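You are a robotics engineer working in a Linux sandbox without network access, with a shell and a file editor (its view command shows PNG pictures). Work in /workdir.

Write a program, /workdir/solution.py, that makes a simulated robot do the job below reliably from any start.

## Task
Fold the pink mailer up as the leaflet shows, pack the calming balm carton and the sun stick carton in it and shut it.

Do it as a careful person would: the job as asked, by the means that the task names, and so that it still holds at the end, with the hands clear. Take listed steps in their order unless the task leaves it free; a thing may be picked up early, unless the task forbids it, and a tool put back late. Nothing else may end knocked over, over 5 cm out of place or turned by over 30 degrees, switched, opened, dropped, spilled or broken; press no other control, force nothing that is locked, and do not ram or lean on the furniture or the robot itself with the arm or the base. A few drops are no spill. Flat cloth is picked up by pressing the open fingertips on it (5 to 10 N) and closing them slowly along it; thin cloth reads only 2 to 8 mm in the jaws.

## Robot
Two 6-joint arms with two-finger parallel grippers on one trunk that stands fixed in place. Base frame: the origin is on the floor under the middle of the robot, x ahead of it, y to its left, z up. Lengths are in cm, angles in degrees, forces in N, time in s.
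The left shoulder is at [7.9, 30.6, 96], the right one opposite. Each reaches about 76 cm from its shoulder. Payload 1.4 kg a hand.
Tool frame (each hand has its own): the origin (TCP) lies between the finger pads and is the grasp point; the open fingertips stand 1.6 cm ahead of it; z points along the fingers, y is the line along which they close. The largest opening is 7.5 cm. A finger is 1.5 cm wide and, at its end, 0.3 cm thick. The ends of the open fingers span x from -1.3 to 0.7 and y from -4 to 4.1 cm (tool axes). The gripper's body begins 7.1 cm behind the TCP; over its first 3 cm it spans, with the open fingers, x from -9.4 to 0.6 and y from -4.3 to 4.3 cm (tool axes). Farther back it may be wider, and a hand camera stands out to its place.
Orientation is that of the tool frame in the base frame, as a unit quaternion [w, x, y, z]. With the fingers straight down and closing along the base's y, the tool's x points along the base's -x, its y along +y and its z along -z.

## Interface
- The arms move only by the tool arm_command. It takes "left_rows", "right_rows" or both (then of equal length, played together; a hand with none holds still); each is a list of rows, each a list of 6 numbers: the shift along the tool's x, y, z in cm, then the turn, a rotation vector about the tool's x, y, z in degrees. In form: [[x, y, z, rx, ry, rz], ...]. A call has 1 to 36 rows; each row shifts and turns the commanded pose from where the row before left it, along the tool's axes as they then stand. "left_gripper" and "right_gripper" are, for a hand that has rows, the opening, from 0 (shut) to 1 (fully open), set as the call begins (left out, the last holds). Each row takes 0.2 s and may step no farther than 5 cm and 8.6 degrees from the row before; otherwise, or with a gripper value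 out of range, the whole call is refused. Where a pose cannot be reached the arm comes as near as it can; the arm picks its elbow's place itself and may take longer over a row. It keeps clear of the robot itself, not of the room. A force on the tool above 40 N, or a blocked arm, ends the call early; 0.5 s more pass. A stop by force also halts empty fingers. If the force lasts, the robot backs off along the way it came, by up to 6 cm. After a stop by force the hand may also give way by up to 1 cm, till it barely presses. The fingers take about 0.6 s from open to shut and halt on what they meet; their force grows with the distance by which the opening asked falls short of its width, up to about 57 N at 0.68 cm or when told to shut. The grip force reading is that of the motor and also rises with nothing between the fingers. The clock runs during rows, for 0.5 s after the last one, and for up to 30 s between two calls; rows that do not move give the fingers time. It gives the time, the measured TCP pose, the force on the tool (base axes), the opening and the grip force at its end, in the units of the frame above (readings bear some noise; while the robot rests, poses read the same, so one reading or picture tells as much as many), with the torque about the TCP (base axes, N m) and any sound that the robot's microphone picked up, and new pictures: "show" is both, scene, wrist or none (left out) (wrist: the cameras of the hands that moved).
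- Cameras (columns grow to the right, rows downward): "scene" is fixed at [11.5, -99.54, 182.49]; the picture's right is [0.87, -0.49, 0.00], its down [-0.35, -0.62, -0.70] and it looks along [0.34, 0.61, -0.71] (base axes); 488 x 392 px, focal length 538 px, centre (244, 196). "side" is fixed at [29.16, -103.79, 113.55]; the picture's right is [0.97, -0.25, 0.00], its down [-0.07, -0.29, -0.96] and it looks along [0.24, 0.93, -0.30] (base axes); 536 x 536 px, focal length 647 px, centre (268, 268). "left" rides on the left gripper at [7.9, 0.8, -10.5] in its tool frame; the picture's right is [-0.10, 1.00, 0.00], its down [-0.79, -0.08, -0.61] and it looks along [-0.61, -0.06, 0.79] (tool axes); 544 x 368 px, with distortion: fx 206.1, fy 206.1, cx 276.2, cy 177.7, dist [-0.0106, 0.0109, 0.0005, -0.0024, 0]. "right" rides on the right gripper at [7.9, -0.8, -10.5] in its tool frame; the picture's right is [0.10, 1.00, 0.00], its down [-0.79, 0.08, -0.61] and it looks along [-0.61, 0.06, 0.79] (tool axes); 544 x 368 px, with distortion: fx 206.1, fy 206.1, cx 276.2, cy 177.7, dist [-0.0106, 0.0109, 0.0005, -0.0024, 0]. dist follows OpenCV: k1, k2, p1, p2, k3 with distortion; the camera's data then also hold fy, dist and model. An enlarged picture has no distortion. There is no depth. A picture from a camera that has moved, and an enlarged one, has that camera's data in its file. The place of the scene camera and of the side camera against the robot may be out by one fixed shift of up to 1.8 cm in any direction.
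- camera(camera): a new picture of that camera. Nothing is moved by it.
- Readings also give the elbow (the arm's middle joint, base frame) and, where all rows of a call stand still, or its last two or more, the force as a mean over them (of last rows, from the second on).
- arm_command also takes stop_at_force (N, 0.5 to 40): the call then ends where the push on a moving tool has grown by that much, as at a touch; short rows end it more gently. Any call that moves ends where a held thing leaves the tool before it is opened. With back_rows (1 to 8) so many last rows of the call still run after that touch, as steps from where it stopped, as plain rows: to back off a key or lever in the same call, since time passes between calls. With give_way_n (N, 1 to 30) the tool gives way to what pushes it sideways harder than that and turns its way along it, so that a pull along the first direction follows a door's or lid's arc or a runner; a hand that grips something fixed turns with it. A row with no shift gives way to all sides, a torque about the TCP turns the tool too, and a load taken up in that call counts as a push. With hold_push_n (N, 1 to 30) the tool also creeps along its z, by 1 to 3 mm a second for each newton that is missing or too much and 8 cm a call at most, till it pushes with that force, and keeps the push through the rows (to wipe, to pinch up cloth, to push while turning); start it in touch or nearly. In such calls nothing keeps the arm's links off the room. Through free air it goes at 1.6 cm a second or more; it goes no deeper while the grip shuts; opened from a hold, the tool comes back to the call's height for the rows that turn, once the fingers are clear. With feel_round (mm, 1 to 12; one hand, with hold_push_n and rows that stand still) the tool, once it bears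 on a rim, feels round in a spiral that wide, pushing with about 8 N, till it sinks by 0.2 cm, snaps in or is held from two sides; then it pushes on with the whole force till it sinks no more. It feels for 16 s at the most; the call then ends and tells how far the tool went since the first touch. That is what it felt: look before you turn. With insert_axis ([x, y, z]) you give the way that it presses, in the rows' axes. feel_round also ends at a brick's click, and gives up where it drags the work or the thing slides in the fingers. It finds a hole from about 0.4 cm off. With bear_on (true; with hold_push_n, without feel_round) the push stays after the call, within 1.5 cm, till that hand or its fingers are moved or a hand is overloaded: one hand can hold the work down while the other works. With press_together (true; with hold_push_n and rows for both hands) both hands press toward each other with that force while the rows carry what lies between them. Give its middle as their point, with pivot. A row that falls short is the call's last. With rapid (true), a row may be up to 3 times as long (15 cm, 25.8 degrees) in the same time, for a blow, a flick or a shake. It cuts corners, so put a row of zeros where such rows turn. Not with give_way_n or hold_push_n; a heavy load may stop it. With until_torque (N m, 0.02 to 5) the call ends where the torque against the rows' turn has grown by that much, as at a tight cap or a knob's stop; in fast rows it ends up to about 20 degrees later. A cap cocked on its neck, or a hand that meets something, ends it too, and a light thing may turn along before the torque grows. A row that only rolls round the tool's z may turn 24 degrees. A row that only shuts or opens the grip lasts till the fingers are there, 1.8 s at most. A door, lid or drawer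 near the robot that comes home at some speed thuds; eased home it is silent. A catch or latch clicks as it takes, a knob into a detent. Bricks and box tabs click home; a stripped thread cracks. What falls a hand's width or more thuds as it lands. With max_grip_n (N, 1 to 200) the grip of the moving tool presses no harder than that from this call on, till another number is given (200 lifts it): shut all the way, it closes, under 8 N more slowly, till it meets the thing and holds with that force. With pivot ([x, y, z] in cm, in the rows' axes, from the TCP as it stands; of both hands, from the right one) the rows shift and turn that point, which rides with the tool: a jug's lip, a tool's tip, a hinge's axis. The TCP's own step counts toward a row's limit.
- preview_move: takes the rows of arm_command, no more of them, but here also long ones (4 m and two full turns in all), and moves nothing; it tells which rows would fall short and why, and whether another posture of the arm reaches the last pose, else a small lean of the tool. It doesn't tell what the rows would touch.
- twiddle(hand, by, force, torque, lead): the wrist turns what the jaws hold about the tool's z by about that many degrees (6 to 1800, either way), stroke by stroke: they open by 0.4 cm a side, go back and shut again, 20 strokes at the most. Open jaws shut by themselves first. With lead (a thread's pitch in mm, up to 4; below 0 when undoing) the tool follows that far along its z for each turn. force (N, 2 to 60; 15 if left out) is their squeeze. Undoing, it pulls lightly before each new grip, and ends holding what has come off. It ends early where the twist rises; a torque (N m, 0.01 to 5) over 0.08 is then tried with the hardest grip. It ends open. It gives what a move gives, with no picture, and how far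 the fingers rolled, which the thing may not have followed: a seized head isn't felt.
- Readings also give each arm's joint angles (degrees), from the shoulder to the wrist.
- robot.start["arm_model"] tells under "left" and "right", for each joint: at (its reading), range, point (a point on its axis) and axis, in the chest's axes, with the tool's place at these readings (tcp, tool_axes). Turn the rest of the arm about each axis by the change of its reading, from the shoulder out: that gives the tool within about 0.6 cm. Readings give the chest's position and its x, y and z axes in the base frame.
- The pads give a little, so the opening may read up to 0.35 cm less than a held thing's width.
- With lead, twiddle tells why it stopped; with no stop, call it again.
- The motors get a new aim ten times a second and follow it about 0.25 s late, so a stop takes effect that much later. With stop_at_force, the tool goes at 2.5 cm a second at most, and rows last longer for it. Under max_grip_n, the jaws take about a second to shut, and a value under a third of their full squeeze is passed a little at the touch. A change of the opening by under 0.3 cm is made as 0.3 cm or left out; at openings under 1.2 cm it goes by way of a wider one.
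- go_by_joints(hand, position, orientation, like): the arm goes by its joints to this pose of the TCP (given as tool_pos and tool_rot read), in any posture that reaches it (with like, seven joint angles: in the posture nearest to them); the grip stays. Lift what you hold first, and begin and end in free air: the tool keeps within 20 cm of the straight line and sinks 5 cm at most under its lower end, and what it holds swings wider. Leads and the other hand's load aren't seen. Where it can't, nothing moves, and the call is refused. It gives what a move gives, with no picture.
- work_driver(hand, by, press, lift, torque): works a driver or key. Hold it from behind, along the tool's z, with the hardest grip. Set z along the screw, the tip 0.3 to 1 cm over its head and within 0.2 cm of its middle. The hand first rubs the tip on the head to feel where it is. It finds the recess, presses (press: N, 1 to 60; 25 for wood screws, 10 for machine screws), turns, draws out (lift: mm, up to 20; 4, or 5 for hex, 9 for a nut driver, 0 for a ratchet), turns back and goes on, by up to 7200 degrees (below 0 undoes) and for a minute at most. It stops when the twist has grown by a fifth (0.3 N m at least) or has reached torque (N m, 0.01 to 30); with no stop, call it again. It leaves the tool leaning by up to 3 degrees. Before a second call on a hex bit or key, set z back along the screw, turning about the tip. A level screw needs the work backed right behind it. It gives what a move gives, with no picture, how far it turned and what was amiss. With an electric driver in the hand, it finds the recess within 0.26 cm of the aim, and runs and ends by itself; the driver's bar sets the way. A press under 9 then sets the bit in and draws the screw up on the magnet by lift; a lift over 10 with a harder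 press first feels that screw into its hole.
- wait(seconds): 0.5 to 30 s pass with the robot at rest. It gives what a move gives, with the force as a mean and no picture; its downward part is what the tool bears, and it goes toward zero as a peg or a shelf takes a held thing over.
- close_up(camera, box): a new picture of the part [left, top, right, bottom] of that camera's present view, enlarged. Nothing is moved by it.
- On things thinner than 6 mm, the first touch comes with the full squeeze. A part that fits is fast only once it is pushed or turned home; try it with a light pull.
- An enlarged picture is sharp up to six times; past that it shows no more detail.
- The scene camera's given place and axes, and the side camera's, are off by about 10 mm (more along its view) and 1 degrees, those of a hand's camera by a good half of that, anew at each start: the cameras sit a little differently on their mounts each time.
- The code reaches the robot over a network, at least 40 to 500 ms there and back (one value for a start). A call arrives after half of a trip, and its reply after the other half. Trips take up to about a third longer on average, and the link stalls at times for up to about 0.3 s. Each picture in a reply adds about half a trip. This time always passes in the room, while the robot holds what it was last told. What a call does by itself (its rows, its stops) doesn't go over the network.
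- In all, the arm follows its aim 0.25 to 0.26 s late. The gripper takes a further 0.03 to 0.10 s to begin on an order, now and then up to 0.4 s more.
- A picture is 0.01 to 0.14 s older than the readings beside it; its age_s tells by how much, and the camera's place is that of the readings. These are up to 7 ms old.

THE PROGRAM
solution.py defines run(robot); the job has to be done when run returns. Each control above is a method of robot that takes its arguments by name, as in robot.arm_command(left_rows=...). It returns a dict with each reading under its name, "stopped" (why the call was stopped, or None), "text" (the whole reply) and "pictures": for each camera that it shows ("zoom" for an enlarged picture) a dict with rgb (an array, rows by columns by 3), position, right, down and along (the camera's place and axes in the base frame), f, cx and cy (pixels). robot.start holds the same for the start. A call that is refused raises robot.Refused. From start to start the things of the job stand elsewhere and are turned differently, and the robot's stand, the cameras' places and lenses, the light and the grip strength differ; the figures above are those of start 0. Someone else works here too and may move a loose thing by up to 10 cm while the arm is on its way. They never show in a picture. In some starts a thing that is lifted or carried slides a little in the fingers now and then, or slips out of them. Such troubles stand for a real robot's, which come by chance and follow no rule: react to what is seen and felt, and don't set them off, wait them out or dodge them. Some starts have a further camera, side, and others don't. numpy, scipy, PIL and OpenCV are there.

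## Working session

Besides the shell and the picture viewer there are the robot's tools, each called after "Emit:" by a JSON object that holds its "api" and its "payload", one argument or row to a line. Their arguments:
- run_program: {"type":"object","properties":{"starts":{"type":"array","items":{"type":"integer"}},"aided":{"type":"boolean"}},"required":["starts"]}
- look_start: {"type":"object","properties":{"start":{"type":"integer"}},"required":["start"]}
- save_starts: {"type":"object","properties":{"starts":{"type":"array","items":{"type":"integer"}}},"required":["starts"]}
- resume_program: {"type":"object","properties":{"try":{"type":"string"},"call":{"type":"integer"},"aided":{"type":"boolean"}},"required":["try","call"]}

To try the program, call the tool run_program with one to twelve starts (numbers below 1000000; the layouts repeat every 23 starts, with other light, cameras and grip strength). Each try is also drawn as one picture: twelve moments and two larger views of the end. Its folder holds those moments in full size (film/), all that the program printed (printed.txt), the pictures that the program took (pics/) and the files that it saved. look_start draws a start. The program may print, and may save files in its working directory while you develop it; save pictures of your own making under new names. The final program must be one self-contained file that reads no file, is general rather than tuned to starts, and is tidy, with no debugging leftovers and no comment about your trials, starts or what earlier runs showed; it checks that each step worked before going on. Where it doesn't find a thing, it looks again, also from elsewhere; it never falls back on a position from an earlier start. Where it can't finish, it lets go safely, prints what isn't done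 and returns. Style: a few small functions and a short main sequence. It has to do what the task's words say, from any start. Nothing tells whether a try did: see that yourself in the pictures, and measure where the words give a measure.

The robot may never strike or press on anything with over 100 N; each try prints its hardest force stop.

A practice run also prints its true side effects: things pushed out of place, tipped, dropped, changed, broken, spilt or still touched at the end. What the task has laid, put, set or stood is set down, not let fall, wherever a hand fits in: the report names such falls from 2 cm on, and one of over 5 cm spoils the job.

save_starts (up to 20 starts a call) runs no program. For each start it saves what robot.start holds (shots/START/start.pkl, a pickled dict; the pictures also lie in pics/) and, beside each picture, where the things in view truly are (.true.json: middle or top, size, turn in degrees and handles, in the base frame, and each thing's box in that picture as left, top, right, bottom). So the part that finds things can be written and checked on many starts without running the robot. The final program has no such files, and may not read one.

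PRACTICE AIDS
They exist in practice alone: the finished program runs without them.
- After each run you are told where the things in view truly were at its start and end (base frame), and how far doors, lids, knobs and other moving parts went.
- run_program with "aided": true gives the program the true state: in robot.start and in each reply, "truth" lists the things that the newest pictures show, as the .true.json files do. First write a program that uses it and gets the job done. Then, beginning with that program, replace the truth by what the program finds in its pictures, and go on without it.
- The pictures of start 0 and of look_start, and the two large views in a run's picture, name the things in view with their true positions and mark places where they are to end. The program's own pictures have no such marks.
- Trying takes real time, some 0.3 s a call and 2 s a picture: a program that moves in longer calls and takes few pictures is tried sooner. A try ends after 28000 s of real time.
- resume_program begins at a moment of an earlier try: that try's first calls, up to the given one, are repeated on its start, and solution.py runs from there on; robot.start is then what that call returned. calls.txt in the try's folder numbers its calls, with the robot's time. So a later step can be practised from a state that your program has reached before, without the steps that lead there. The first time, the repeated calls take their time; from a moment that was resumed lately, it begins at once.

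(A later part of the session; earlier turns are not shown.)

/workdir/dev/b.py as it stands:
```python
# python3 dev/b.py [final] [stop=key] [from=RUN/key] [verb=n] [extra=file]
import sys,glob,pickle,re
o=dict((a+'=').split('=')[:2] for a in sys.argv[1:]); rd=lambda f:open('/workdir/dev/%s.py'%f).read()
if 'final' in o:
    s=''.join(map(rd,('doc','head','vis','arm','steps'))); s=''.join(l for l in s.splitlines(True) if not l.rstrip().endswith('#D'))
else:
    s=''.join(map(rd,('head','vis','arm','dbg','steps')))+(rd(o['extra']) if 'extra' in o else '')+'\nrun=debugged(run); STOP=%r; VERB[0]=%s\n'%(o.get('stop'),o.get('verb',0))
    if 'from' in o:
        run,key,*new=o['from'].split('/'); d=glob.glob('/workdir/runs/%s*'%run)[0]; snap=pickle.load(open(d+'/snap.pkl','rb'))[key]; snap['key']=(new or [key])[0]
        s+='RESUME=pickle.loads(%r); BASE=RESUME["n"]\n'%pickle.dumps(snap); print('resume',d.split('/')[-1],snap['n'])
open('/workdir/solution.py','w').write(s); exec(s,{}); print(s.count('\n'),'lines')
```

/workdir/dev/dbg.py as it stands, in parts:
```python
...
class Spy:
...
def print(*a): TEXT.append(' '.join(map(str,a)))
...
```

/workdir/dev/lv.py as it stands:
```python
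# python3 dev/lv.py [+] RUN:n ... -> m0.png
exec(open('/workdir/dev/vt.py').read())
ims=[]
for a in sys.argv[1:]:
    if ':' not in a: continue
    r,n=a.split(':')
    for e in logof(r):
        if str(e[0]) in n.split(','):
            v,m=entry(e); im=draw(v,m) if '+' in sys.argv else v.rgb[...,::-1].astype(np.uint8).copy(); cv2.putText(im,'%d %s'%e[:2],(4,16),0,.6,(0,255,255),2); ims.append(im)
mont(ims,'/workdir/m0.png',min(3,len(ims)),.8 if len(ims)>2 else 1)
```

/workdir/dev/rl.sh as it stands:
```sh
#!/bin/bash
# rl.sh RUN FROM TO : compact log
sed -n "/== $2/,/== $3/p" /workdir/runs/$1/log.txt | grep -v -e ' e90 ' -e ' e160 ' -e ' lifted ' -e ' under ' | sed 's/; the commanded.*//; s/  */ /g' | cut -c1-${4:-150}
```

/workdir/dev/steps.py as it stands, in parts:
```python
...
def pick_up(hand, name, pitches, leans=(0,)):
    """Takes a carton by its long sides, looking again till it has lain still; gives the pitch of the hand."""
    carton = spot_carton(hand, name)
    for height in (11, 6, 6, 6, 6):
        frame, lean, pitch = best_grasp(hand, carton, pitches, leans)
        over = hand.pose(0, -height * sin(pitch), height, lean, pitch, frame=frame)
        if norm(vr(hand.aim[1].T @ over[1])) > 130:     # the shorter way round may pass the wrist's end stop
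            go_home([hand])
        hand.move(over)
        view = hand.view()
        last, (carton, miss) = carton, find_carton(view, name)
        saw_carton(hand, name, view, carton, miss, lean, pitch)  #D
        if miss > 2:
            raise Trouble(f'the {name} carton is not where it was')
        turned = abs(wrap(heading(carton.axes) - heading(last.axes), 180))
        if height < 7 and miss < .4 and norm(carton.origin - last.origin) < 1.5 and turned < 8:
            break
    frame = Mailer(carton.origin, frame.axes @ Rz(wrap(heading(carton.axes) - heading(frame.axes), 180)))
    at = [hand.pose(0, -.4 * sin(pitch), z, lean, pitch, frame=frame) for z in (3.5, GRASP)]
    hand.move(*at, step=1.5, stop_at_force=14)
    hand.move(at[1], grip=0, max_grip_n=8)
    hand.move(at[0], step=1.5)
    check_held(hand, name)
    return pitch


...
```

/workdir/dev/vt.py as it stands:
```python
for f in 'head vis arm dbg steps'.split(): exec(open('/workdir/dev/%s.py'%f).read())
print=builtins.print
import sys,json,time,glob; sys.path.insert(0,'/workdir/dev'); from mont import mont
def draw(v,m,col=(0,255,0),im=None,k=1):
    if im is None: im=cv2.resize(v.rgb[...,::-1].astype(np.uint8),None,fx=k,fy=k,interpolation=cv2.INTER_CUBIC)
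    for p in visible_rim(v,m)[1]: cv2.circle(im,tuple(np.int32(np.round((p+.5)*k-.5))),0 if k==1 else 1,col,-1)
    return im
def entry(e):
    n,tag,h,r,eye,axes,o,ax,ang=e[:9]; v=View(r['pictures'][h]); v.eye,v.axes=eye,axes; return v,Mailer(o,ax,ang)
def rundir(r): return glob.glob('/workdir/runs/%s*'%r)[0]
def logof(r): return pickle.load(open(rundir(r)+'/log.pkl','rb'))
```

```bash
cd /workdir && sed -n 430,440p runs/099_start72/calls.txt | cut -c1-260; echo; sed -n 480,490p runs/099_start72/calls.txt | cut -c1-260; echo; sed -n 506,516p runs/099_start72/calls.txt | cut -c1-260; echo; sed -n 20,28p runs/099_start69/calls.txt | cut -c1-260; echo; sed -n 19,26p runs/099_start70/calls.txt | cut -c1-260; echo; sed -n 371,380p runs/099_start77/calls.txt | cut -c1-260
```

```text
430 612.3 s arm_command
431 612.5 s camera
432 613.7 s arm_command
433 613.8 s camera
434 617.0 s arm_command
435 620.6 s arm_command
436 622.9 s arm_command
437 623.0 s camera
438 623.2 s camera
439 623.5 s camera
440 624.4 s arm_command

480 682.1 s arm_command
481 682.3 s camera
482 685.9 s arm_command
483 690.1 s arm_command
484 691.1 s arm_command
485 697.2 s arm_command
486 698.7 s arm_command
487 698.8 s camera
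488 699.0 s camera
489 699.2 s camera
490 700.1 s arm_command

506 719.1 s camera
507 720.2 s arm_command
508 720.4 s camera
509 723.6 s arm_command
510 727.6 s arm_command
511 728.6 s arm_command
512 731.6 s arm_command
513 733.0 s arm_command
514 733.1 s camera
515 733.4 s camera
516 733.6 s camera

20 19.0 s arm_command
21 19.1 s camera
22 22.5 s arm_command
23 25.3 s arm_command
24 26.3 s arm_command
25 28.4 s arm_command
26 33.8 s arm_command
27 35.1 s arm_command
28 35.2 s camera

19 20.6 s camera
20 23.6 s arm_command
21 26.8 s arm_command
22 27.9 s arm_command
23 32.4 s arm_command
24 33.7 s arm_command
25 34.0 s camera
26 34.3 s camera

371 608.4 s camera
372 609.7 s arm_command
373 609.9 s camera
374 613.2 s arm_command
375 618.8 s arm_command
376 619.9 s arm_command
377 620.1 s camera
378 620.4 s camera
379 620.7 s camera
380 622.3 s arm_command
```

```bash
cd /workdir && for d in runs/0[6-9]*; do if [ -f $d/log.txt ]; then n=$(grep -c -E "(park|pick_up|put_in) stopped.*held thing|carton is not in the hand" $d/log.txt); p=$(grep -c -E "^== (park|pack)" $d/log.txt); if [ $p -gt 0 ]; then echo "$(basename $d) steps=$p: $(grep -E "(park|pick_up|put_in) stopped.*held thing|carton is not in the hand" $d/log.txt | cut -c1-50 | tr '\n' '|')"; fi; fi; done
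```

```text
068_start0 steps=2: 
068_start19 steps=2: 
068_start4 steps=2: 
068_start9 steps=2: 
073_start23 steps=4:   !! 25 park stopped in row 22 (left hand): the he|
073_start30 steps=2: 
073_start35 steps=4: 
073_start40 steps=4: 
073_start42 steps=2: 
075_start40 steps=1: 
077_start24 steps=4: 
077_start25 steps=2: 
077_start26 steps=4: 
077_start28 steps=2: 
077_start29 steps=2: 
077_start31 steps=4: 
086_start33 steps=4: 
086_start34 steps=4: 
086_start36 steps=4: 
086_start37 steps=2: 
086_start38 steps=4: 
086_start39 steps=4: 
089_start37 steps=2: 
089_start41 steps=2: 
089_start44 steps=4:   !! 25 park stopped in row 9 (left hand): the hel|park: the calming balm carton is not in the hand|
089_start45 steps=4:   !! 364 put_in stopped in row 6 (left hand): the |pack: the calming balm carton is not in the hand|
089_start53 steps=4: 
089_start58 steps=4: 
089_start63 steps=4: 
089_start66 steps=4: 
094_start58 steps=1: 
096_start37 steps=1: 
097_start41 steps=2: 
099_start69 steps=4:   !! 25 park stopped in row 1 (left hand): the hel|park: the calming balm carton is not in the hand|
099_start70 steps=4:   !! 23 park stopped in row 13 (left hand): the he|park: the calming balm carton is not in the hand|
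099_start71 steps=4: 
099_start72 steps=4:   !! 436 pick_up stopped in row 2 (left hand): the|pack: the calming balm carton is not in the hand|  !! 485 put_in stopped in row 24 (right hand): th|pack: the sun stick carton is not in the hand|  !! 512 put_in stopped in row 11 (right hand): th|pack: the sun stick carton is not in the hand|
099_start73 steps=4: 
099_start74 steps=4: 
099_start75 steps=4: 
099_start76 steps=4: 
099_start77 steps=4: pack: the sun stick carton is not in the hand|
099_start78 steps=4: 
```

```bash
cd /workdir && ls runs/099_start72/pics | sed -n 1,400p | tr '\n' ' ' | cut -c1-2500; python3 dev/lv.py 099_start72:431,433,482,506,508
```

```text
000_left.json 000_left.png 000_right.json 000_right.png 000_scene.json 000_scene.png 000_side.json 000_side.png 002_left.json 002_left.png 003_right.json 003_right.png 006_left.json 006_left.png 007_right.json 007_right.png 009_left.json 009_left.png 010_right.json 010_right.png 012_left.json 012_left.png 013_right.json 013_right.png 015_right.json 015_right.png 017_left.json 017_left.png 018_right.json 018_right.png 019_scene.json 019_scene.png 021_left.json 021_left.png 023_left.json 023_left.png 036_right.json 036_right.png 038_right.json 038_right.png 041_right.json 041_right.png 054_left.json 054_left.png 055_right.json 055_right.png 058_right.json 058_right.png 060_left.json 060_left.png 061_right.json 061_right.png 064_right.json 064_right.png 066_right.json 066_right.png 073_left.json 073_left.png 084_left.json 084_left.png 086_left.json 086_left.png 098_left.json 098_left.png 114_left.json 114_left.png 118_left.json 118_left.png 123_left.json 123_left.png 131_right.json 131_right.png 141_right.json 141_right.png 144_right.json 144_right.png 155_right.json 155_right.png 158_left.json 158_left.png 188_right.json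 188_right.png 191_left.json 191_left.png 192_scene.json 192_scene.png 193_left.json 193_left.png 194_right.json 194_right.png 197_right.json 197_right.png 206_right.json 206_right.png 208_left.json 208_left.png 216_left.json 216_left.png 218_right.json 218_right.png 222_right.json 222_right.png 224_right.json 224_right.png 227_right.json 227_right.png 230_right.json 230_right.png 233_right.json 233_right.png 236_right.json 236_right.png 239_right.json 239_right.png 242_right.json 242_right.png 249_right.json 249_right.png 267_right.json 267_right.png 271_right.json 271_right.png 276_right.json 276_right.png 291_right.json 291_right.png 293_right.json 293_right.png 295_right.json 295_right.png 302_right.json 302_right.png 305_right.json 305_right.png 313_right.json 313_right.png 315_left.json 315_left.png 318_left.json 318_left.png 320_left.json 320_left.png 323_left.json 323_left.png 327_left.json 327_left.png 329_left.json 329_left.png 332_left.json 332_left.png 335_left.json 335_left.png 338_left.json 338_left.png 345_left.json 345_left.png 364_left.json 364_left.png 368_left.json 368_left.png 372_left.json 372_left.png 375_left.json 375_left.png 378_left.json 378_left.png 381_left.json 381_left.png 385_left.json 385_left.png 387_left.json 387_left.png 389_left.json 389_left.png 391_left.json 391_left.png 467_left.json 467_left.png 470_lef
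```

View /workdir/m0.png

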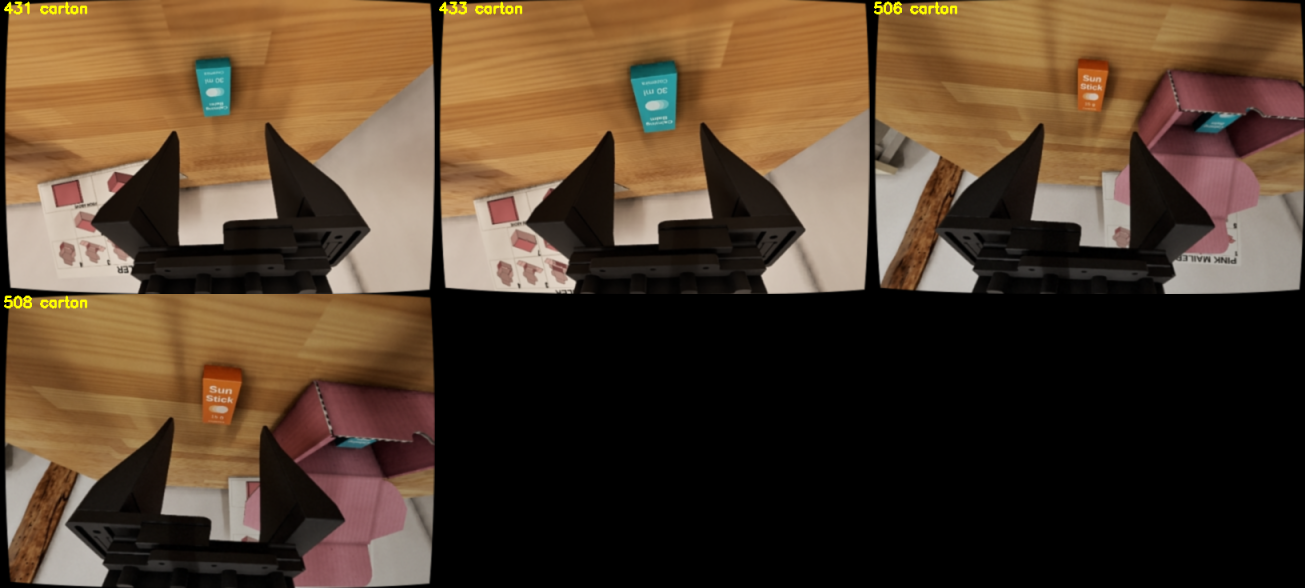

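```bash
cd /workdir && cat > dev/x5.py <<'EOF'
_old=Spy.__getattr__
def _ga(s,k):
    f=_old(s,k)
    def g(**a):
        r=f(**a)
        if k!='camera' and where_from2() : print('   .',s.n,where_from2(),*['%s w%.2f g%.1f z%.1f'%(h[0],r[h+'_grip_width'],r[h+'_finger_force'],r[h+'_tool_pos'][2]-74) for h in('left','right') if h+'_rows' in a])
        return r
    return g
def where_from2():
    n=[f.name for f in traceback.extract_stack() if f.name in('pick_up','put_in','park')]
    return n[-1] if n else ''
Spy.__getattr__=_ga
EOF
python3 dev/b.py from=099_start72/pack.1 stop=crease_tuck.1 extra=x5 verb=0
```

```text
resume 099_start72 424
1464 lines
```

Emit:
{"api": "resume_program", "payload": {
  "try": "099_start72",
  "call": 424,
  "aided": true
}}

```text
start 72: the program ran to its end; ended at 732 s after 92 calls; force stops 0; side effects: care sun was dropped, not set down; sun stick carton was let fall 7 cm into its place; picture: runs/100_start72/film.png
truly, at the start (base frame, cm): pink mailer middle [42.1, 7.6, 74.1], turned -155.0 degrees; calming balm carton middle [61.2, 44.0, 74.9], turned -21.0 degrees; pink mailer inside top [42.3, 7.2, 74.3], turned -155.0 degrees; sun stick carton middle [27.8, -12.2, 74.9], turned -175.0 degrees; pink mailer right inner wall middle [24.9, -0.4, 74.1], turned to 0.0 degrees (shut 90.0, open 0.0); pink mailer right wall top middle [28.1, 1.1, 74.1], turned to 0.0 degrees (shut 90.0, open 0.0); pink mailer right outer wall middle [31.2, 2.5, 74.1], turned to -0.0 degrees (shut 90.0, open 0.0); pink mailer right back ear middle [35.8, -4.9, 74.1], turned to 0.0 degrees (shut 90.0, open 0.0); pink mailer right front ear middle [28.5, 10.8, 74.1], turned to -0.0 degrees (shut 90.0, open 0.0); pink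 mailer right lid wing middle [40.4, -12.5, 74.1], turned to 0.0 degrees (shut 90.0, open 0.0); pink mailer back wall middle [45.8, -0.4, 74.1], turned to -0.0 degrees (shut 90.0, open 0.0); pink mailer front wall middle [38.4, 15.6, 74.1], turned to 0.0 degrees (shut 90.0, open 0.0); pink mailer lid middle [49.4, -8.2, 74.1], turned to -0.0 degrees (shut 90.0, open 0.0); pink mailer tuck flap middle [52.9, -15.7, 74.1], turned to -0.0 degrees (shut 90.0, open 0.0); pink mailer left back ear middle [55.7, 4.4, 74.1], turned to 0.0 degrees (shut 90.0, open 0.0); pink mailer left outer wall middle [53.0, 12.7, 74.1], turned to -0.0 degrees (shut 90.0, open 0.0)
truly, at the end (base frame, cm): pink mailer middle [40.5, 0.2, 74.1], turned -88.0 degrees; calming balm carton middle [40.6, 3.1, 75.2], turned -88.0 degrees; pink mailer inside top [40.9, 0.2, 74.3], turned -88.0 degrees; sun stick carton middle [38.0, -17.2, 74.9], turned 86.0 degrees; pink mailer right wall top middle [40.7, -8.3, 80.4], turned to 93.4 degrees (shut 90.0, open 0.0); pink mailer right inner wall middle [40.7, -7.9, 77.3], turned to 86.0 degrees (shut 90.0, open 0.0); pink mailer right outer wall middle [40.7, -8.7, 77.3], turned to 89.6 degrees (shut 90.0, open 0.0); pink mailer lid middle [49.2, 0.5, 85.0], turned to -33.3 degrees (shut 90.0, open 0.0); pink mailer front wall middle [34.9, 0.0, 77.3], turned to 91.2 degrees (shut 90.0, open 0.0); pink mailer right front ear middle [37.6, -8.4, 77.1], turned to 89.5 degrees (shut 90.0, open 0.0); pink mailer right back ear middle [43.9, -8.2, 77.2], turned to 89.5 degrees (shut 90.0, open 0.0); pink mailer back wall middle [46.1, 0.4, 77.3], turned to 89.5 degrees (shut 90.0, open 0.0); pink mailer right lid wing middle [49.5, -9.6, 85.1], turned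 to 0.1 degrees (shut 90.0, open 0.0); pink mailer left wall top middle [40.2, 8.7, 80.4], turned to 92.2 degrees (shut 90.0, open 0.0); pink mailer left inner wall middle [40.2, 8.3, 77.3], turned to 87.2 degrees (shut 90.0, open 0.0); pink mailer left outer wall middle [40.2, 9.0, 77.3], turned to 89.6 degrees (shut 90.0, open 0.0)
truly, parts that move: pink mailer right inner wall turns from 90 (shut) to 0 (open) degrees: 0 at the start, -0.1 to 112 on the way, 86 at the end; pink mailer right wall top turns from 90 (shut) to 0 (open) degrees: 0 at the start, -0.1 to 98.5 on the way, 93.4 at the end; pink mailer right outer wall turns from 90 (shut) to 0 (open) degrees: -0 at the start, -0 to 90.6 on the way, 89.6 at the end; pink mailer right back ear turns from 90 (shut) to 0 (open) degrees: 0 at the start, -78.9 to 170.3 on the way, 89.5 at the end; pink mailer right front ear turns from 90 (shut) to 0 (open) degrees: -0 at the start, -0 to 168.6 on the way, 89.5 at the end; pink mailer right lid wing turns from 90 (shut) to 0 (open) degrees: 0 at the start, 0 to 0.1 on the way, 0.1 at the end; pink mailer back wall turns from 90 (shut) to 0 (open) degrees: -0 at the start, -0 to 161.6 on the way, 89.5 at the end; pink mailer front wall turns from 90 (shut) to 0 (open) degrees: 0 at the start, 0 to 133.2 on the way, 91.2 at the end
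pack@436:the calming balm carton is not in the hand
pack@486:the sun stick carton is not in the hand
pack@513:the sun stick carton is not in the hand
  FAILED [('pack', 1237), ('put_in', 1206), ('check_held', 782)]
516  t=731 F=91 B=90 L=-33 rFE=90 rBE=90 lO=90 lW=92 lI=87 rO=90 rW=93 rI=86
```

```bash
cd /workdir && cat runs/100_start72/log.txt | cut -c1-150
```

```text
== pack.1 424 t603
   . 428 pick_up l w7.48 g0.1 z20.5 r w7.48 g0.2 z20.5
   . 430 pick_up l w7.48 g0.0 z12.6
431 cal miss 0.18 err [ 0.4 -1. ] 0 (0, 25)
   . 432 pick_up l w7.48 g0.0 z7.5
   . 434 pick_up l w7.48 g0.0 z2.4
   . 435 pick_up l w4.12 g7.5 z2.2
  !! 436 g stopped in row 2 (left hand): the held thing left the tool; the commanded pose is now the measured o []
   . 436 pick_up l w3.13 g0.2 z4.6
pack: the calming balm carton is not in the hand
  FAILED [('pack', 1237), ('put_in', 1200), ('pick_up', 776), ('check_held', 782)]
439  t=622 F=91 B=90 L=-33 T=22 rFE=90 rBE=90 lO=90 rO=90 rW=93 rI=86 
449 find_mailer l q0.76 d1.4,3  
   . 453 pick_up l w7.50 g0.0 z20.4 r w7.48 g0.1 z20.9
   . 455 pick_up l w7.50 g0.0 z12.3
456 cal miss 0.18 err [ 0.4 -1. ] 1 (0, 25)
   . 457 pick_up l w7.50 g0.1 z7.3
   . 459 pick_up l w7.50 g0.0 z2.2
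   . 460 pick_up l w4.12 g10.1 z2.1
   . 461 pick_up l w4.12 g10.2 z4.3
   . 462 put_in l w4.12 g10.2 z10.8
   in hand [ 0.  -0.2  0. ] 0.17151186472144325 4.12
   . 464 put_in l w4.12 g10.2 z2.7
465 set l [3.1 0.1 1.4]  F [0 0 0] 
   . 466 put_in l w5.22 g0.0 z2.7
   . 467 put_in l w5.22 g0.0 z11.9
   packed at [-2.8 -0.1] 2595
== pack.2 470 t669
   packed at [65.3 47.5] 172
   . 474 pick_up l w7.50 g0.0 z20.3 r w7.48 g0.0 z20.5
   . 476 pick_up r w7.48 g0.0 z12.7
   . 478 pick_up r w7.48 g0.1 z7.7
   . 480 pick_up r w7.48 g0.0 z7.7
   . 482 pick_up r w7.48 g0.2 z2.6
   . 483 pick_up r w3.54 g7.2 z2.4
   . 484 pick_up r w3.54 g6.9 z4.5
  !! 485 g stopped in row 22 (right hand): the held thing left the tool; the commanded pose is now the measured []
   . 485 put_in r w2.11 g0.1 z11.3
   . 486 put_in r w0.04 g0.0 z11.1
pack: the sun stick carton is not in the hand
  FAILED [('pack', 1237), ('put_in', 1206), ('check_held', 782)]
489  t=697 F=91 B=90 L=-33 rFE=90 rBE=90 lO=90 lW=92 lI=87 rO=90 rW=93 rI=86 
   packed at [16.4 -1.8] 2339
   . 503 pick_up l w7.50 g0.0 z21.2 r w7.46 g0.1 z20.5
   . 505 pick_up r w7.46 g0.1 z12.3
   . 507 pick_up r w7.46 g0.0 z7.4
   . 509 pick_up r w7.46 g0.0 z2.3
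   . 510 pick_up r w3.55 g5.8 z2.2
   . 511 pick_up r w3.55 g4.9 z4.5
  !! 512 g stopped in row 10 (right hand): the held thing left the tool; the commanded pose is now the measured []
   . 512 put_in r w1.66 g0.0 z11.1
   . 513 put_in r w0.00 g18.7 z11.1
pack: the sun stick carton is not in the hand
  FAILED [('pack', 1237), ('put_in', 1206), ('check_held', 782)]
516  t=731 F=91 B=90 L=-33 rFE=90 rBE=90 lO=90 lW=92 lI=87 rO=90 rW=93 rI=86 
```

```bash
cd /workdir && sed -i 's/hand.move(at\[1\], grip=0, max_grip_n=8)/hand.move(at[1], grip=0, max_grip_n=15)/' dev/steps.py && python3 dev/b.py from=099_start72/pack.1 stop=crease_tuck.1 extra=x5 verb=0
```

```text
resume 099_start72 424
1464 lines
```

Emit:
{"api": "resume_program", "payload": {
  "try": "099_start72",
  "call": 424,
  "aided": true
}}

```text
start 72: the program ran to its end; ended at 676 s after 42 calls; force stops 0; side effects: none; picture: runs/101_start72/film.png
truly, at the start (base frame, cm): pink mailer middle [42.1, 7.6, 74.1], turned -155.0 degrees; calming balm carton middle [61.2, 44.0, 74.9], turned -21.0 degrees; pink mailer inside top [42.3, 7.2, 74.3], turned -155.0 degrees; sun stick carton middle [27.8, -12.2, 74.9], turned -175.0 degrees; pink mailer right inner wall middle [24.9, -0.4, 74.1], turned to 0.0 degrees (shut 90.0, open 0.0); pink mailer right wall top middle [28.1, 1.1, 74.1], turned to 0.0 degrees (shut 90.0, open 0.0); pink mailer right outer wall middle [31.2, 2.5, 74.1], turned to -0.0 degrees (shut 90.0, open 0.0); pink mailer right back ear middle [35.8, -4.9, 74.1], turned to 0.0 degrees (shut 90.0, open 0.0); pink mailer right front ear middle [28.5, 10.8, 74.1], turned to -0.0 degrees (shut 90.0, open 0.0); pink mailer right lid wing middle [40.4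, -12.5, 74.1], turned to 0.0 degrees (shut 90.0, open 0.0); pink mailer back wall middle [45.8, -0.4, 74.1], turned to -0.0 degrees (shut 90.0, open 0.0); pink mailer front wall middle [38.4, 15.6, 74.1], turned to 0.0 degrees (shut 90.0, open 0.0); pink mailer lid middle [49.4, -8.2, 74.1], turned to -0.0 degrees (shut 90.0, open 0.0); pink mailer tuck flap middle [52.9, -15.7, 74.1], turned to -0.0 degrees (shut 90.0, open 0.0); pink mailer left back ear middle [55.7, 4.4, 74.1], turned to 0.0 degrees (shut 90.0, open 0.0); pink mailer left outer wall middle [53.0, 12.7, 74.1], turned to -0.0 degrees (shut 90.0, open 0.0)
truly, at the end (base frame, cm): pink mailer middle [40.5, 0.2, 74.1], turned -88.0 degrees; calming balm carton middle [40.7, 3.0, 75.2], turned -88.0 degrees; pink mailer inside top [40.9, 0.2, 74.3], turned -88.0 degrees; sun stick carton middle [40.8, -3.0, 75.2], turned 92.0 degrees; pink mailer left wall top middle [40.2, 8.7, 80.4], turned to 92.2 degrees (shut 90.0, open 0.0); pink mailer right wall top middle [40.7, -8.3, 80.4], turned to 93.4 degrees (shut 90.0, open 0.0); pink mailer left lid wing middle [49.0, 10.5, 85.0], turned to -1.2 degrees (shut 90.0, open 0.0); pink mailer left outer wall middle [40.2, 9.0, 77.3], turned to 89.6 degrees (shut 90.0, open 0.0); pink mailer left inner wall middle [40.2, 8.3, 77.3], turned to 87.2 degrees (shut 90.0, open 0.0); pink mailer right outer wall middle [40.7, -8.7, 77.3], turned to 89.6 degrees (shut 90.0, open 0.0); pink mailer right lid wing middle [49.5, -9.6, 85.1], turned to 0.1 degrees (shut 90.0, open 0.0); pink mailer right inner wall middle [40.7, -7.9, 77.3], turned to 86.0 degrees (shut 90.0, open 0.0); pink mailer front wall middle [34.9, 0.0, 77.3], turned to 91.0 degrees (shut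 90.0, open 0.0); pink mailer lid middle [49.2, 0.5, 85.0], turned to -33.3 degrees (shut 90.0, open 0.0); pink mailer tuck flap middle [52.8, 0.6, 92.3], turned to 22.3 degrees (shut 90.0, open 0.0); pink mailer back wall middle [46.1, 0.4, 77.3], turned to 89.5 degrees (shut 90.0, open 0.0)
truly, parts that move: pink mailer right inner wall turns from 90 (shut) to 0 (open) degrees: 0 at the start, 0 to 86 on the way, 86 at the end; pink mailer right wall top turns from 90 (shut) to 0 (open) degrees: 0 at the start, 0 to 93.4 on the way, 93.4 at the end; pink mailer right outer wall turns from 90 (shut) to 0 (open) degrees: -0 at the start, -0 to 89.6 on the way, 89.6 at the end; pink mailer right back ear turns from 90 (shut) to 0 (open) degrees: 0 at the start, 0 to 0 on the way, 0 at the end; pink mailer right front ear turns from 90 (shut) to 0 (open) degrees: -0 at the start, -0 to -0 on the way, -0 at the end; pink mailer right lid wing turns from 90 (shut) to 0 (open) degrees: 0 at the start, 0 to 0.1 on the way, 0.1 at the end; pink mailer back wall turns from 90 (shut) to 0 (open) degrees: -0 at the start, -0 to 89.5 on the way, 89.5 at the end; pink mailer front wall turns from 90 (shut) to 0 (open) degrees: 0 at the start, 0 to 91.2 on the way, 91 at the end
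   packed at [ 3.2 -0.3] 1988
== crease_tuck.1 466 t676
```

```bash
cd /workdir && cat runs/101_start72/log.txt | cut -c1-150
```

```text
== pack.1 424 t603
   . 428 pick_up l w7.48 g0.1 z20.4 r w7.48 g0.1 z20.4
   . 430 pick_up l w7.48 g0.0 z12.5
431 cal miss 0.18 err [ 0.4 -1. ] 0 (0, 25)
   . 432 pick_up l w7.48 g0.0 z7.5
   . 434 pick_up l w7.48 g0.1 z2.4
   . 435 pick_up l w4.08 g14.4 z2.2
   . 436 pick_up l w4.08 g14.2 z4.4
   . 437 put_in l w4.08 g14.2 z10.8
   in hand [ 0.  -0.2  0. ] 0.22452086947394806 4.08
   . 439 put_in l w4.08 g14.1 z2.8
440 set l [3.  0.2 1.5]  F [0 0 4] 
   . 441 put_in l w5.17 g0.1 z2.7
   . 442 put_in l w5.17 g0.1 z12.0
   packed at [-2.7 -0.2] 2752
== pack.2 445 t639
   packed at [75.3 58.6] 446
   . 449 pick_up l w7.48 g0.0 z20.5 r w7.48 g0.1 z20.6
   . 451 pick_up r w7.48 g0.0 z12.7
   . 453 pick_up r w7.48 g0.1 z7.7
   . 455 pick_up r w7.48 g0.1 z2.5
   . 456 pick_up r w3.52 g10.9 z2.2
   . 457 pick_up r w3.52 g10.7 z4.6
   . 458 put_in r w3.52 g10.9 z10.7
   in hand [0.  0.2 0. ] 0.07001038952506582 3.52
   . 460 put_in r w3.52 g10.3 z2.6
461 set r [ 3.3 -0.5  1.1]  F [-1  1  0] 
   . 462 put_in r w4.62 g0.1 z2.4
   . 463 put_in r w4.62 g0.1 z11.9
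   packed at [ 3.2 -0.3] 1988
== crease_tuck.1 466 t676
```

```bash
cd /workdir && python3 dev/b.py from=099_start72/pack.1 stop=crease_tuck.1 extra=x5 verb=0 && sed -i 's/hand.move(at\[1\], grip=0, max_grip_n=15)/hand.move(at[1], grip=0, max_grip_n=26 if hand.side<0 else 36)/' solution.py && grep -n "max_grip_n=26" solution.py
```

```text
resume 099_start72 424
1464 lines
774:    hand.move(at[1], grip=0, max_grip_n=26 if hand.side<0 else 36)
```

Emit:
{"api": "resume_program", "payload": {
  "try": "099_start72",
  "call": 424,
  "aided": true
}}

```text
start 72: the program ran to its end; ended at 673 s after 42 calls; force stops 0; side effects: none; picture: runs/102_start72/film.png
truly, at the start (base frame, cm): pink mailer middle [42.1, 7.6, 74.1], turned -155.0 degrees; calming balm carton middle [61.2, 44.0, 74.9], turned -21.0 degrees; pink mailer inside top [42.3, 7.2, 74.3], turned -155.0 degrees; sun stick carton middle [27.8, -12.2, 74.9], turned -175.0 degrees; pink mailer right inner wall middle [24.9, -0.4, 74.1], turned to 0.0 degrees (shut 90.0, open 0.0); pink mailer right wall top middle [28.1, 1.1, 74.1], turned to 0.0 degrees (shut 90.0, open 0.0); pink mailer right outer wall middle [31.2, 2.5, 74.1], turned to -0.0 degrees (shut 90.0, open 0.0); pink mailer right back ear middle [35.8, -4.9, 74.1], turned to 0.0 degrees (shut 90.0, open 0.0); pink mailer right front ear middle [28.5, 10.8, 74.1], turned to -0.0 degrees (shut 90.0, open 0.0); pink mailer right lid wing middle [40.4, -12.5, 74.1], turned to 0.0 degrees (shut 90.0, open 0.0); pink mailer back wall middle [45.8, -0.4, 74.1], turned to -0.0 degrees (shut 90.0, open 0.0); pink mailer front wall middle [38.4, 15.6, 74.1], turned to 0.0 degrees (shut 90.0, open 0.0); pink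 mailer lid middle [49.4, -8.2, 74.1], turned to -0.0 degrees (shut 90.0, open 0.0); pink mailer tuck flap middle [52.9, -15.7, 74.1], turned to -0.0 degrees (shut 90.0, open 0.0); pink mailer left back ear middle [55.7, 4.4, 74.1], turned to 0.0 degrees (shut 90.0, open 0.0); pink mailer left outer wall middle [53.0, 12.7, 74.1], turned to -0.0 degrees (shut 90.0, open 0.0)
truly, at the end (base frame, cm): pink mailer middle [40.5, 0.2, 74.1], turned -88.0 degrees; calming balm carton middle [40.7, 3.0, 75.2], turned -87.0 degrees; pink mailer inside top [40.9, 0.2, 74.3], turned -88.0 degrees; sun stick carton middle [40.8, -3.0, 75.2], turned 92.0 degrees; pink mailer left wall top middle [40.2, 8.7, 80.4], turned to 92.2 degrees (shut 90.0, open 0.0); pink mailer right wall top middle [40.7, -8.3, 80.4], turned to 93.4 degrees (shut 90.0, open 0.0); pink mailer left lid wing middle [49.0, 10.5, 85.0], turned to -1.2 degrees (shut 90.0, open 0.0); pink mailer left outer wall middle [40.2, 9.0, 77.3], turned to 89.6 degrees (shut 90.0, open 0.0); pink mailer left inner wall middle [40.2, 8.3, 77.3], turned to 87.2 degrees (shut 90.0, open 0.0); pink mailer right outer wall middle [40.7, -8.7, 77.3], turned to 89.6 degrees (shut 90.0, open 0.0); pink mailer right lid wing middle [49.5, -9.6, 85.1], turned to 0.1 degrees (shut 90.0, open 0.0); pink mailer right inner wall middle [40.7, -7.9, 77.3], turned to 86.0 degrees (shut 90.0, open 0.0); pink mailer front wall middle [34.9, 0.0, 77.3], turned to 91.0 degrees (shut 90.0, open 0.0); pink mailer lid middle [49.2, 0.5, 85.0], turned to -33.3 degrees (shut 90.0, open 0.0); pink mailer tuck flap middle [52.8, 0.6, 92.3], turned to 22.3 degrees (shut 90.0, open 0.0); pink mailer back wall middle [46.1, 0.4, 77.3], turned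 to 89.5 degrees (shut 90.0, open 0.0)
truly, parts that move: pink mailer right inner wall turns from 90 (shut) to 0 (open) degrees: 0 at the start, 0 to 86 on the way, 86 at the end; pink mailer right wall top turns from 90 (shut) to 0 (open) degrees: 0 at the start, 0 to 93.4 on the way, 93.4 at the end; pink mailer right outer wall turns from 90 (shut) to 0 (open) degrees: -0 at the start, -0 to 89.6 on the way, 89.6 at the end; pink mailer right back ear turns from 90 (shut) to 0 (open) degrees: 0 at the start, 0 to 0 on the way, 0 at the end; pink mailer right front ear turns from 90 (shut) to 0 (open) degrees: -0 at the start, -0 to -0 on the way, -0 at the end; pink mailer right lid wing turns from 90 (shut) to 0 (open) degrees: 0 at the start, 0 to 0.1 on the way, 0.1 at the end; pink mailer back wall turns from 90 (shut) to 0 (open) degrees: -0 at the start, -0 to 89.5 on the way, 89.5 at the end; pink mailer front wall turns from 90 (shut) to 0 (open) degrees: 0 at the start, 0 to 91.2 on the way, 91 at the end
   packed at [ 3.2 -0.2] 1964
== crease_tuck.1 466 t673
```

```bash
cd /workdir && grep -v "g0\.[0-9] " runs/102_start72/log.txt | cut -c1-150
```

```text
== pack.1 424 t603
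431 cal miss 0.17 err [ 0.4 -1. ] 0 (0, 25)
   . 435 pick_up l w4.06 g26.7 z2.2
   . 436 pick_up l w4.06 g26.7 z4.4
   . 437 put_in l w4.06 g26.5 z10.8
   in hand [ 0.  -0.2  0. ] 0.2184274774935951 4.06
   . 439 put_in l w4.06 g26.5 z2.8
440 set l [3.  0.1 1.5]  F [0 0 2] 
   packed at [-2.7 -0.2] 2726
== pack.2 445 t638
   packed at [75.1 58.6] 407
   . 456 pick_up r w3.40 g28.1 z2.2
   . 457 pick_up r w3.40 g28.7 z4.5
   . 458 put_in r w3.40 g28.6 z10.8
   in hand [0.  0.1 0. ] 0.09212293478664518 3.4
   . 460 put_in r w3.40 g28.8 z2.6
461 set r [ 3.2 -0.5  1.1]  F [0 0 1] 
   packed at [ 3.2 -0.2] 1964
== crease_tuck.1 466 t673
```

```bash
cd /workdir && sed -i 's/hand.move(at\[1\], grip=0, max_grip_n=15)/hand.move(at[1], grip=0, max_grip_n=18)/' dev/steps.py && dev/rl.sh 099_start70 crease_tuck.1 xxx 170
```

```text
== crease_tuck.1 460 t767
 gauge F 90(90) L -30(-31)
469 held l [ 3.5 -5.6 4. ] F [ 2 0 12] # M39.6,0.5 y-90 t0 
 gauge L -33(-31) T 25(24)
479 see_lid r q0.78 d1.0,1 T~51 # M40.6,0.7 y-89 t0 L=13
 gauge L 12(13) T 51(24)
== fold_wings.1 483 t825
485 see_wings r q0.81 d2.0,1 # L=3 T=52
 gauge L 4(3) lG 3(0) rG -1(-1)
 gauge F 90(90) L 3(3)
495 held l [ 3.7 -5.7 4.2] F [ 3 -1 11] # M40.2,0.0 y-90 t0 L=-1
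 gauge L -3(-1) T 57(52)
500 pinched r [11.6 5.5 12.9] 0.27 F [0 1 0] 
505 see_lid r q0.77 d0.1,0 # M40.1,-0.1 y-91 t0 rG=36
 gauge L -3(-0) T 57(52)
 gauge L -2(-0) rG 34(36)
517 flat r [ 4.4 5.8 12.6] 0.78 F [1 3 1] # B=88 L=3 T=50 rG=172
524 see_wings r q0.84 d1.4,1 # M40.3,0.1 y-92 t0 L=-0 rG=96
 gauge L -4(-0) lG 6(0) rG 95(96)
527 hold r q0.84 d1.2,2 # B=89
 gauge F 91(90) L -5(-0)
534 held r [ 3.1 -5.6 4.9] F [ 2 -4 13] # M40.6,-0.5 y-90 t1 F=89
 gauge L -1(-0) T 53(50)
539 pinched l [12.4 5.8 11.8] 0.2 F [-1 0 0] # lG=6
 gauge L -6(-0) T 51(50)
546 fold_wing l q0.75 d1.1,1 # lG=38
 gauge L -5(-0) lG 38(38)
557 flat l [ 4.7 6.1 12.9] 0.27 F [ 2 -1 -1] # M41.2,-0.8 y-93 t0 L=7 lG=-1
564 see_wings r q0.87 d1.3,2 # L=4 lG=15
 gauge L 2(4) lG 18(15) rG 96(96)
 gauge F 90(89) L 1(4)
574 held r [ 2.9 -5.7 4.5] F [ 2 0 12] # M40.8,-0.5 y-91 t0 rG=84
 gauge L 0(4) T 52(49)
579 pinched l [11.8 5.1 11.4] 0.24 F [ 1 0 -1] # L=-0
584 see_lid l q0.73 d0.1,0 rG~96 # lG=32
 gauge L -4(-0) T 50(49)
 gauge L -3(-0) lG 32(32)
598 flat l [ 4.6 6. 13. ] 0.24 F [ 4 -1 1] # M41.4,-1.0 y-94 t0 L=7 lG=0
605 see_wings r q0.82 d1.1,1 # M41.4,-1.0 y-93 t0 L=3 T=51 lG=17
 gauge L 3(3) lG 16(17) rG 84(84)
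 gauge F 90(89) L 2(3)
615 held r [ 2.9 -5.7 4.2] F [ 1 -2 12] # M41.1,-0.5 y-91 t0 
 gauge L -0(3) T 52(51)
620 pinched l [11.6 5.3 11. ] 0.24 F [ 1 -1 1] # L=-1
625 see_lid l q0.76 d0.6,1 # lG=30
 gauge L -4(-1) T 52(51)
 gauge L -3(-1) lG 31(30)
639 flat l [ 4.8 6.3 12.9] 0.27 F [4 1 2] # M41.5,-0.8 y-93 t0 L=5 T=46 lG=1
646 see_wings r q0.87 d1.2,1 # M41.5,-0.8 y-92 t0 L=1 T=51 lG=17
 gauge L -1(1) lG 22(17) rG 84(84)
 gauge F 90(89) L -2(1)
656 held r [ 2.8 -5.7 4.5] F [ 2 -1 12] # M41.1,-0.7 y-91 t0 
 gauge L -1(1) T 54(51)
661 pinched l [11.8 4.6 12.5] 0.2 F [2 2 0] # lG=22
666 see_lid l q0.79 d0.6,1 lG~38 # M41.2,-0.7 y-91 t1 
 gauge L -5(-0) T 52(51)
668 fold_wing l q0.81 d1.3,1 # lG=34
 gauge L -5(-0) lG 35(34)
679 flat l [ 4.8 6.1 12.7] 0.24 F [ 3 -2 0] # M41.6,-1.2 y-94 t0 L=6 lG=1
fold_wings: the wings do not stay in
 FAILED [('fold_wings', 1333)]
687 t=1251 T=52 lG=16 rG=84 lFE=90 rFE=90 lBE=90 lO=90 lW=92 lI=88 rO=90 rW=92 rI=87 # M41.6,-1.1 y-93 t0 l
```

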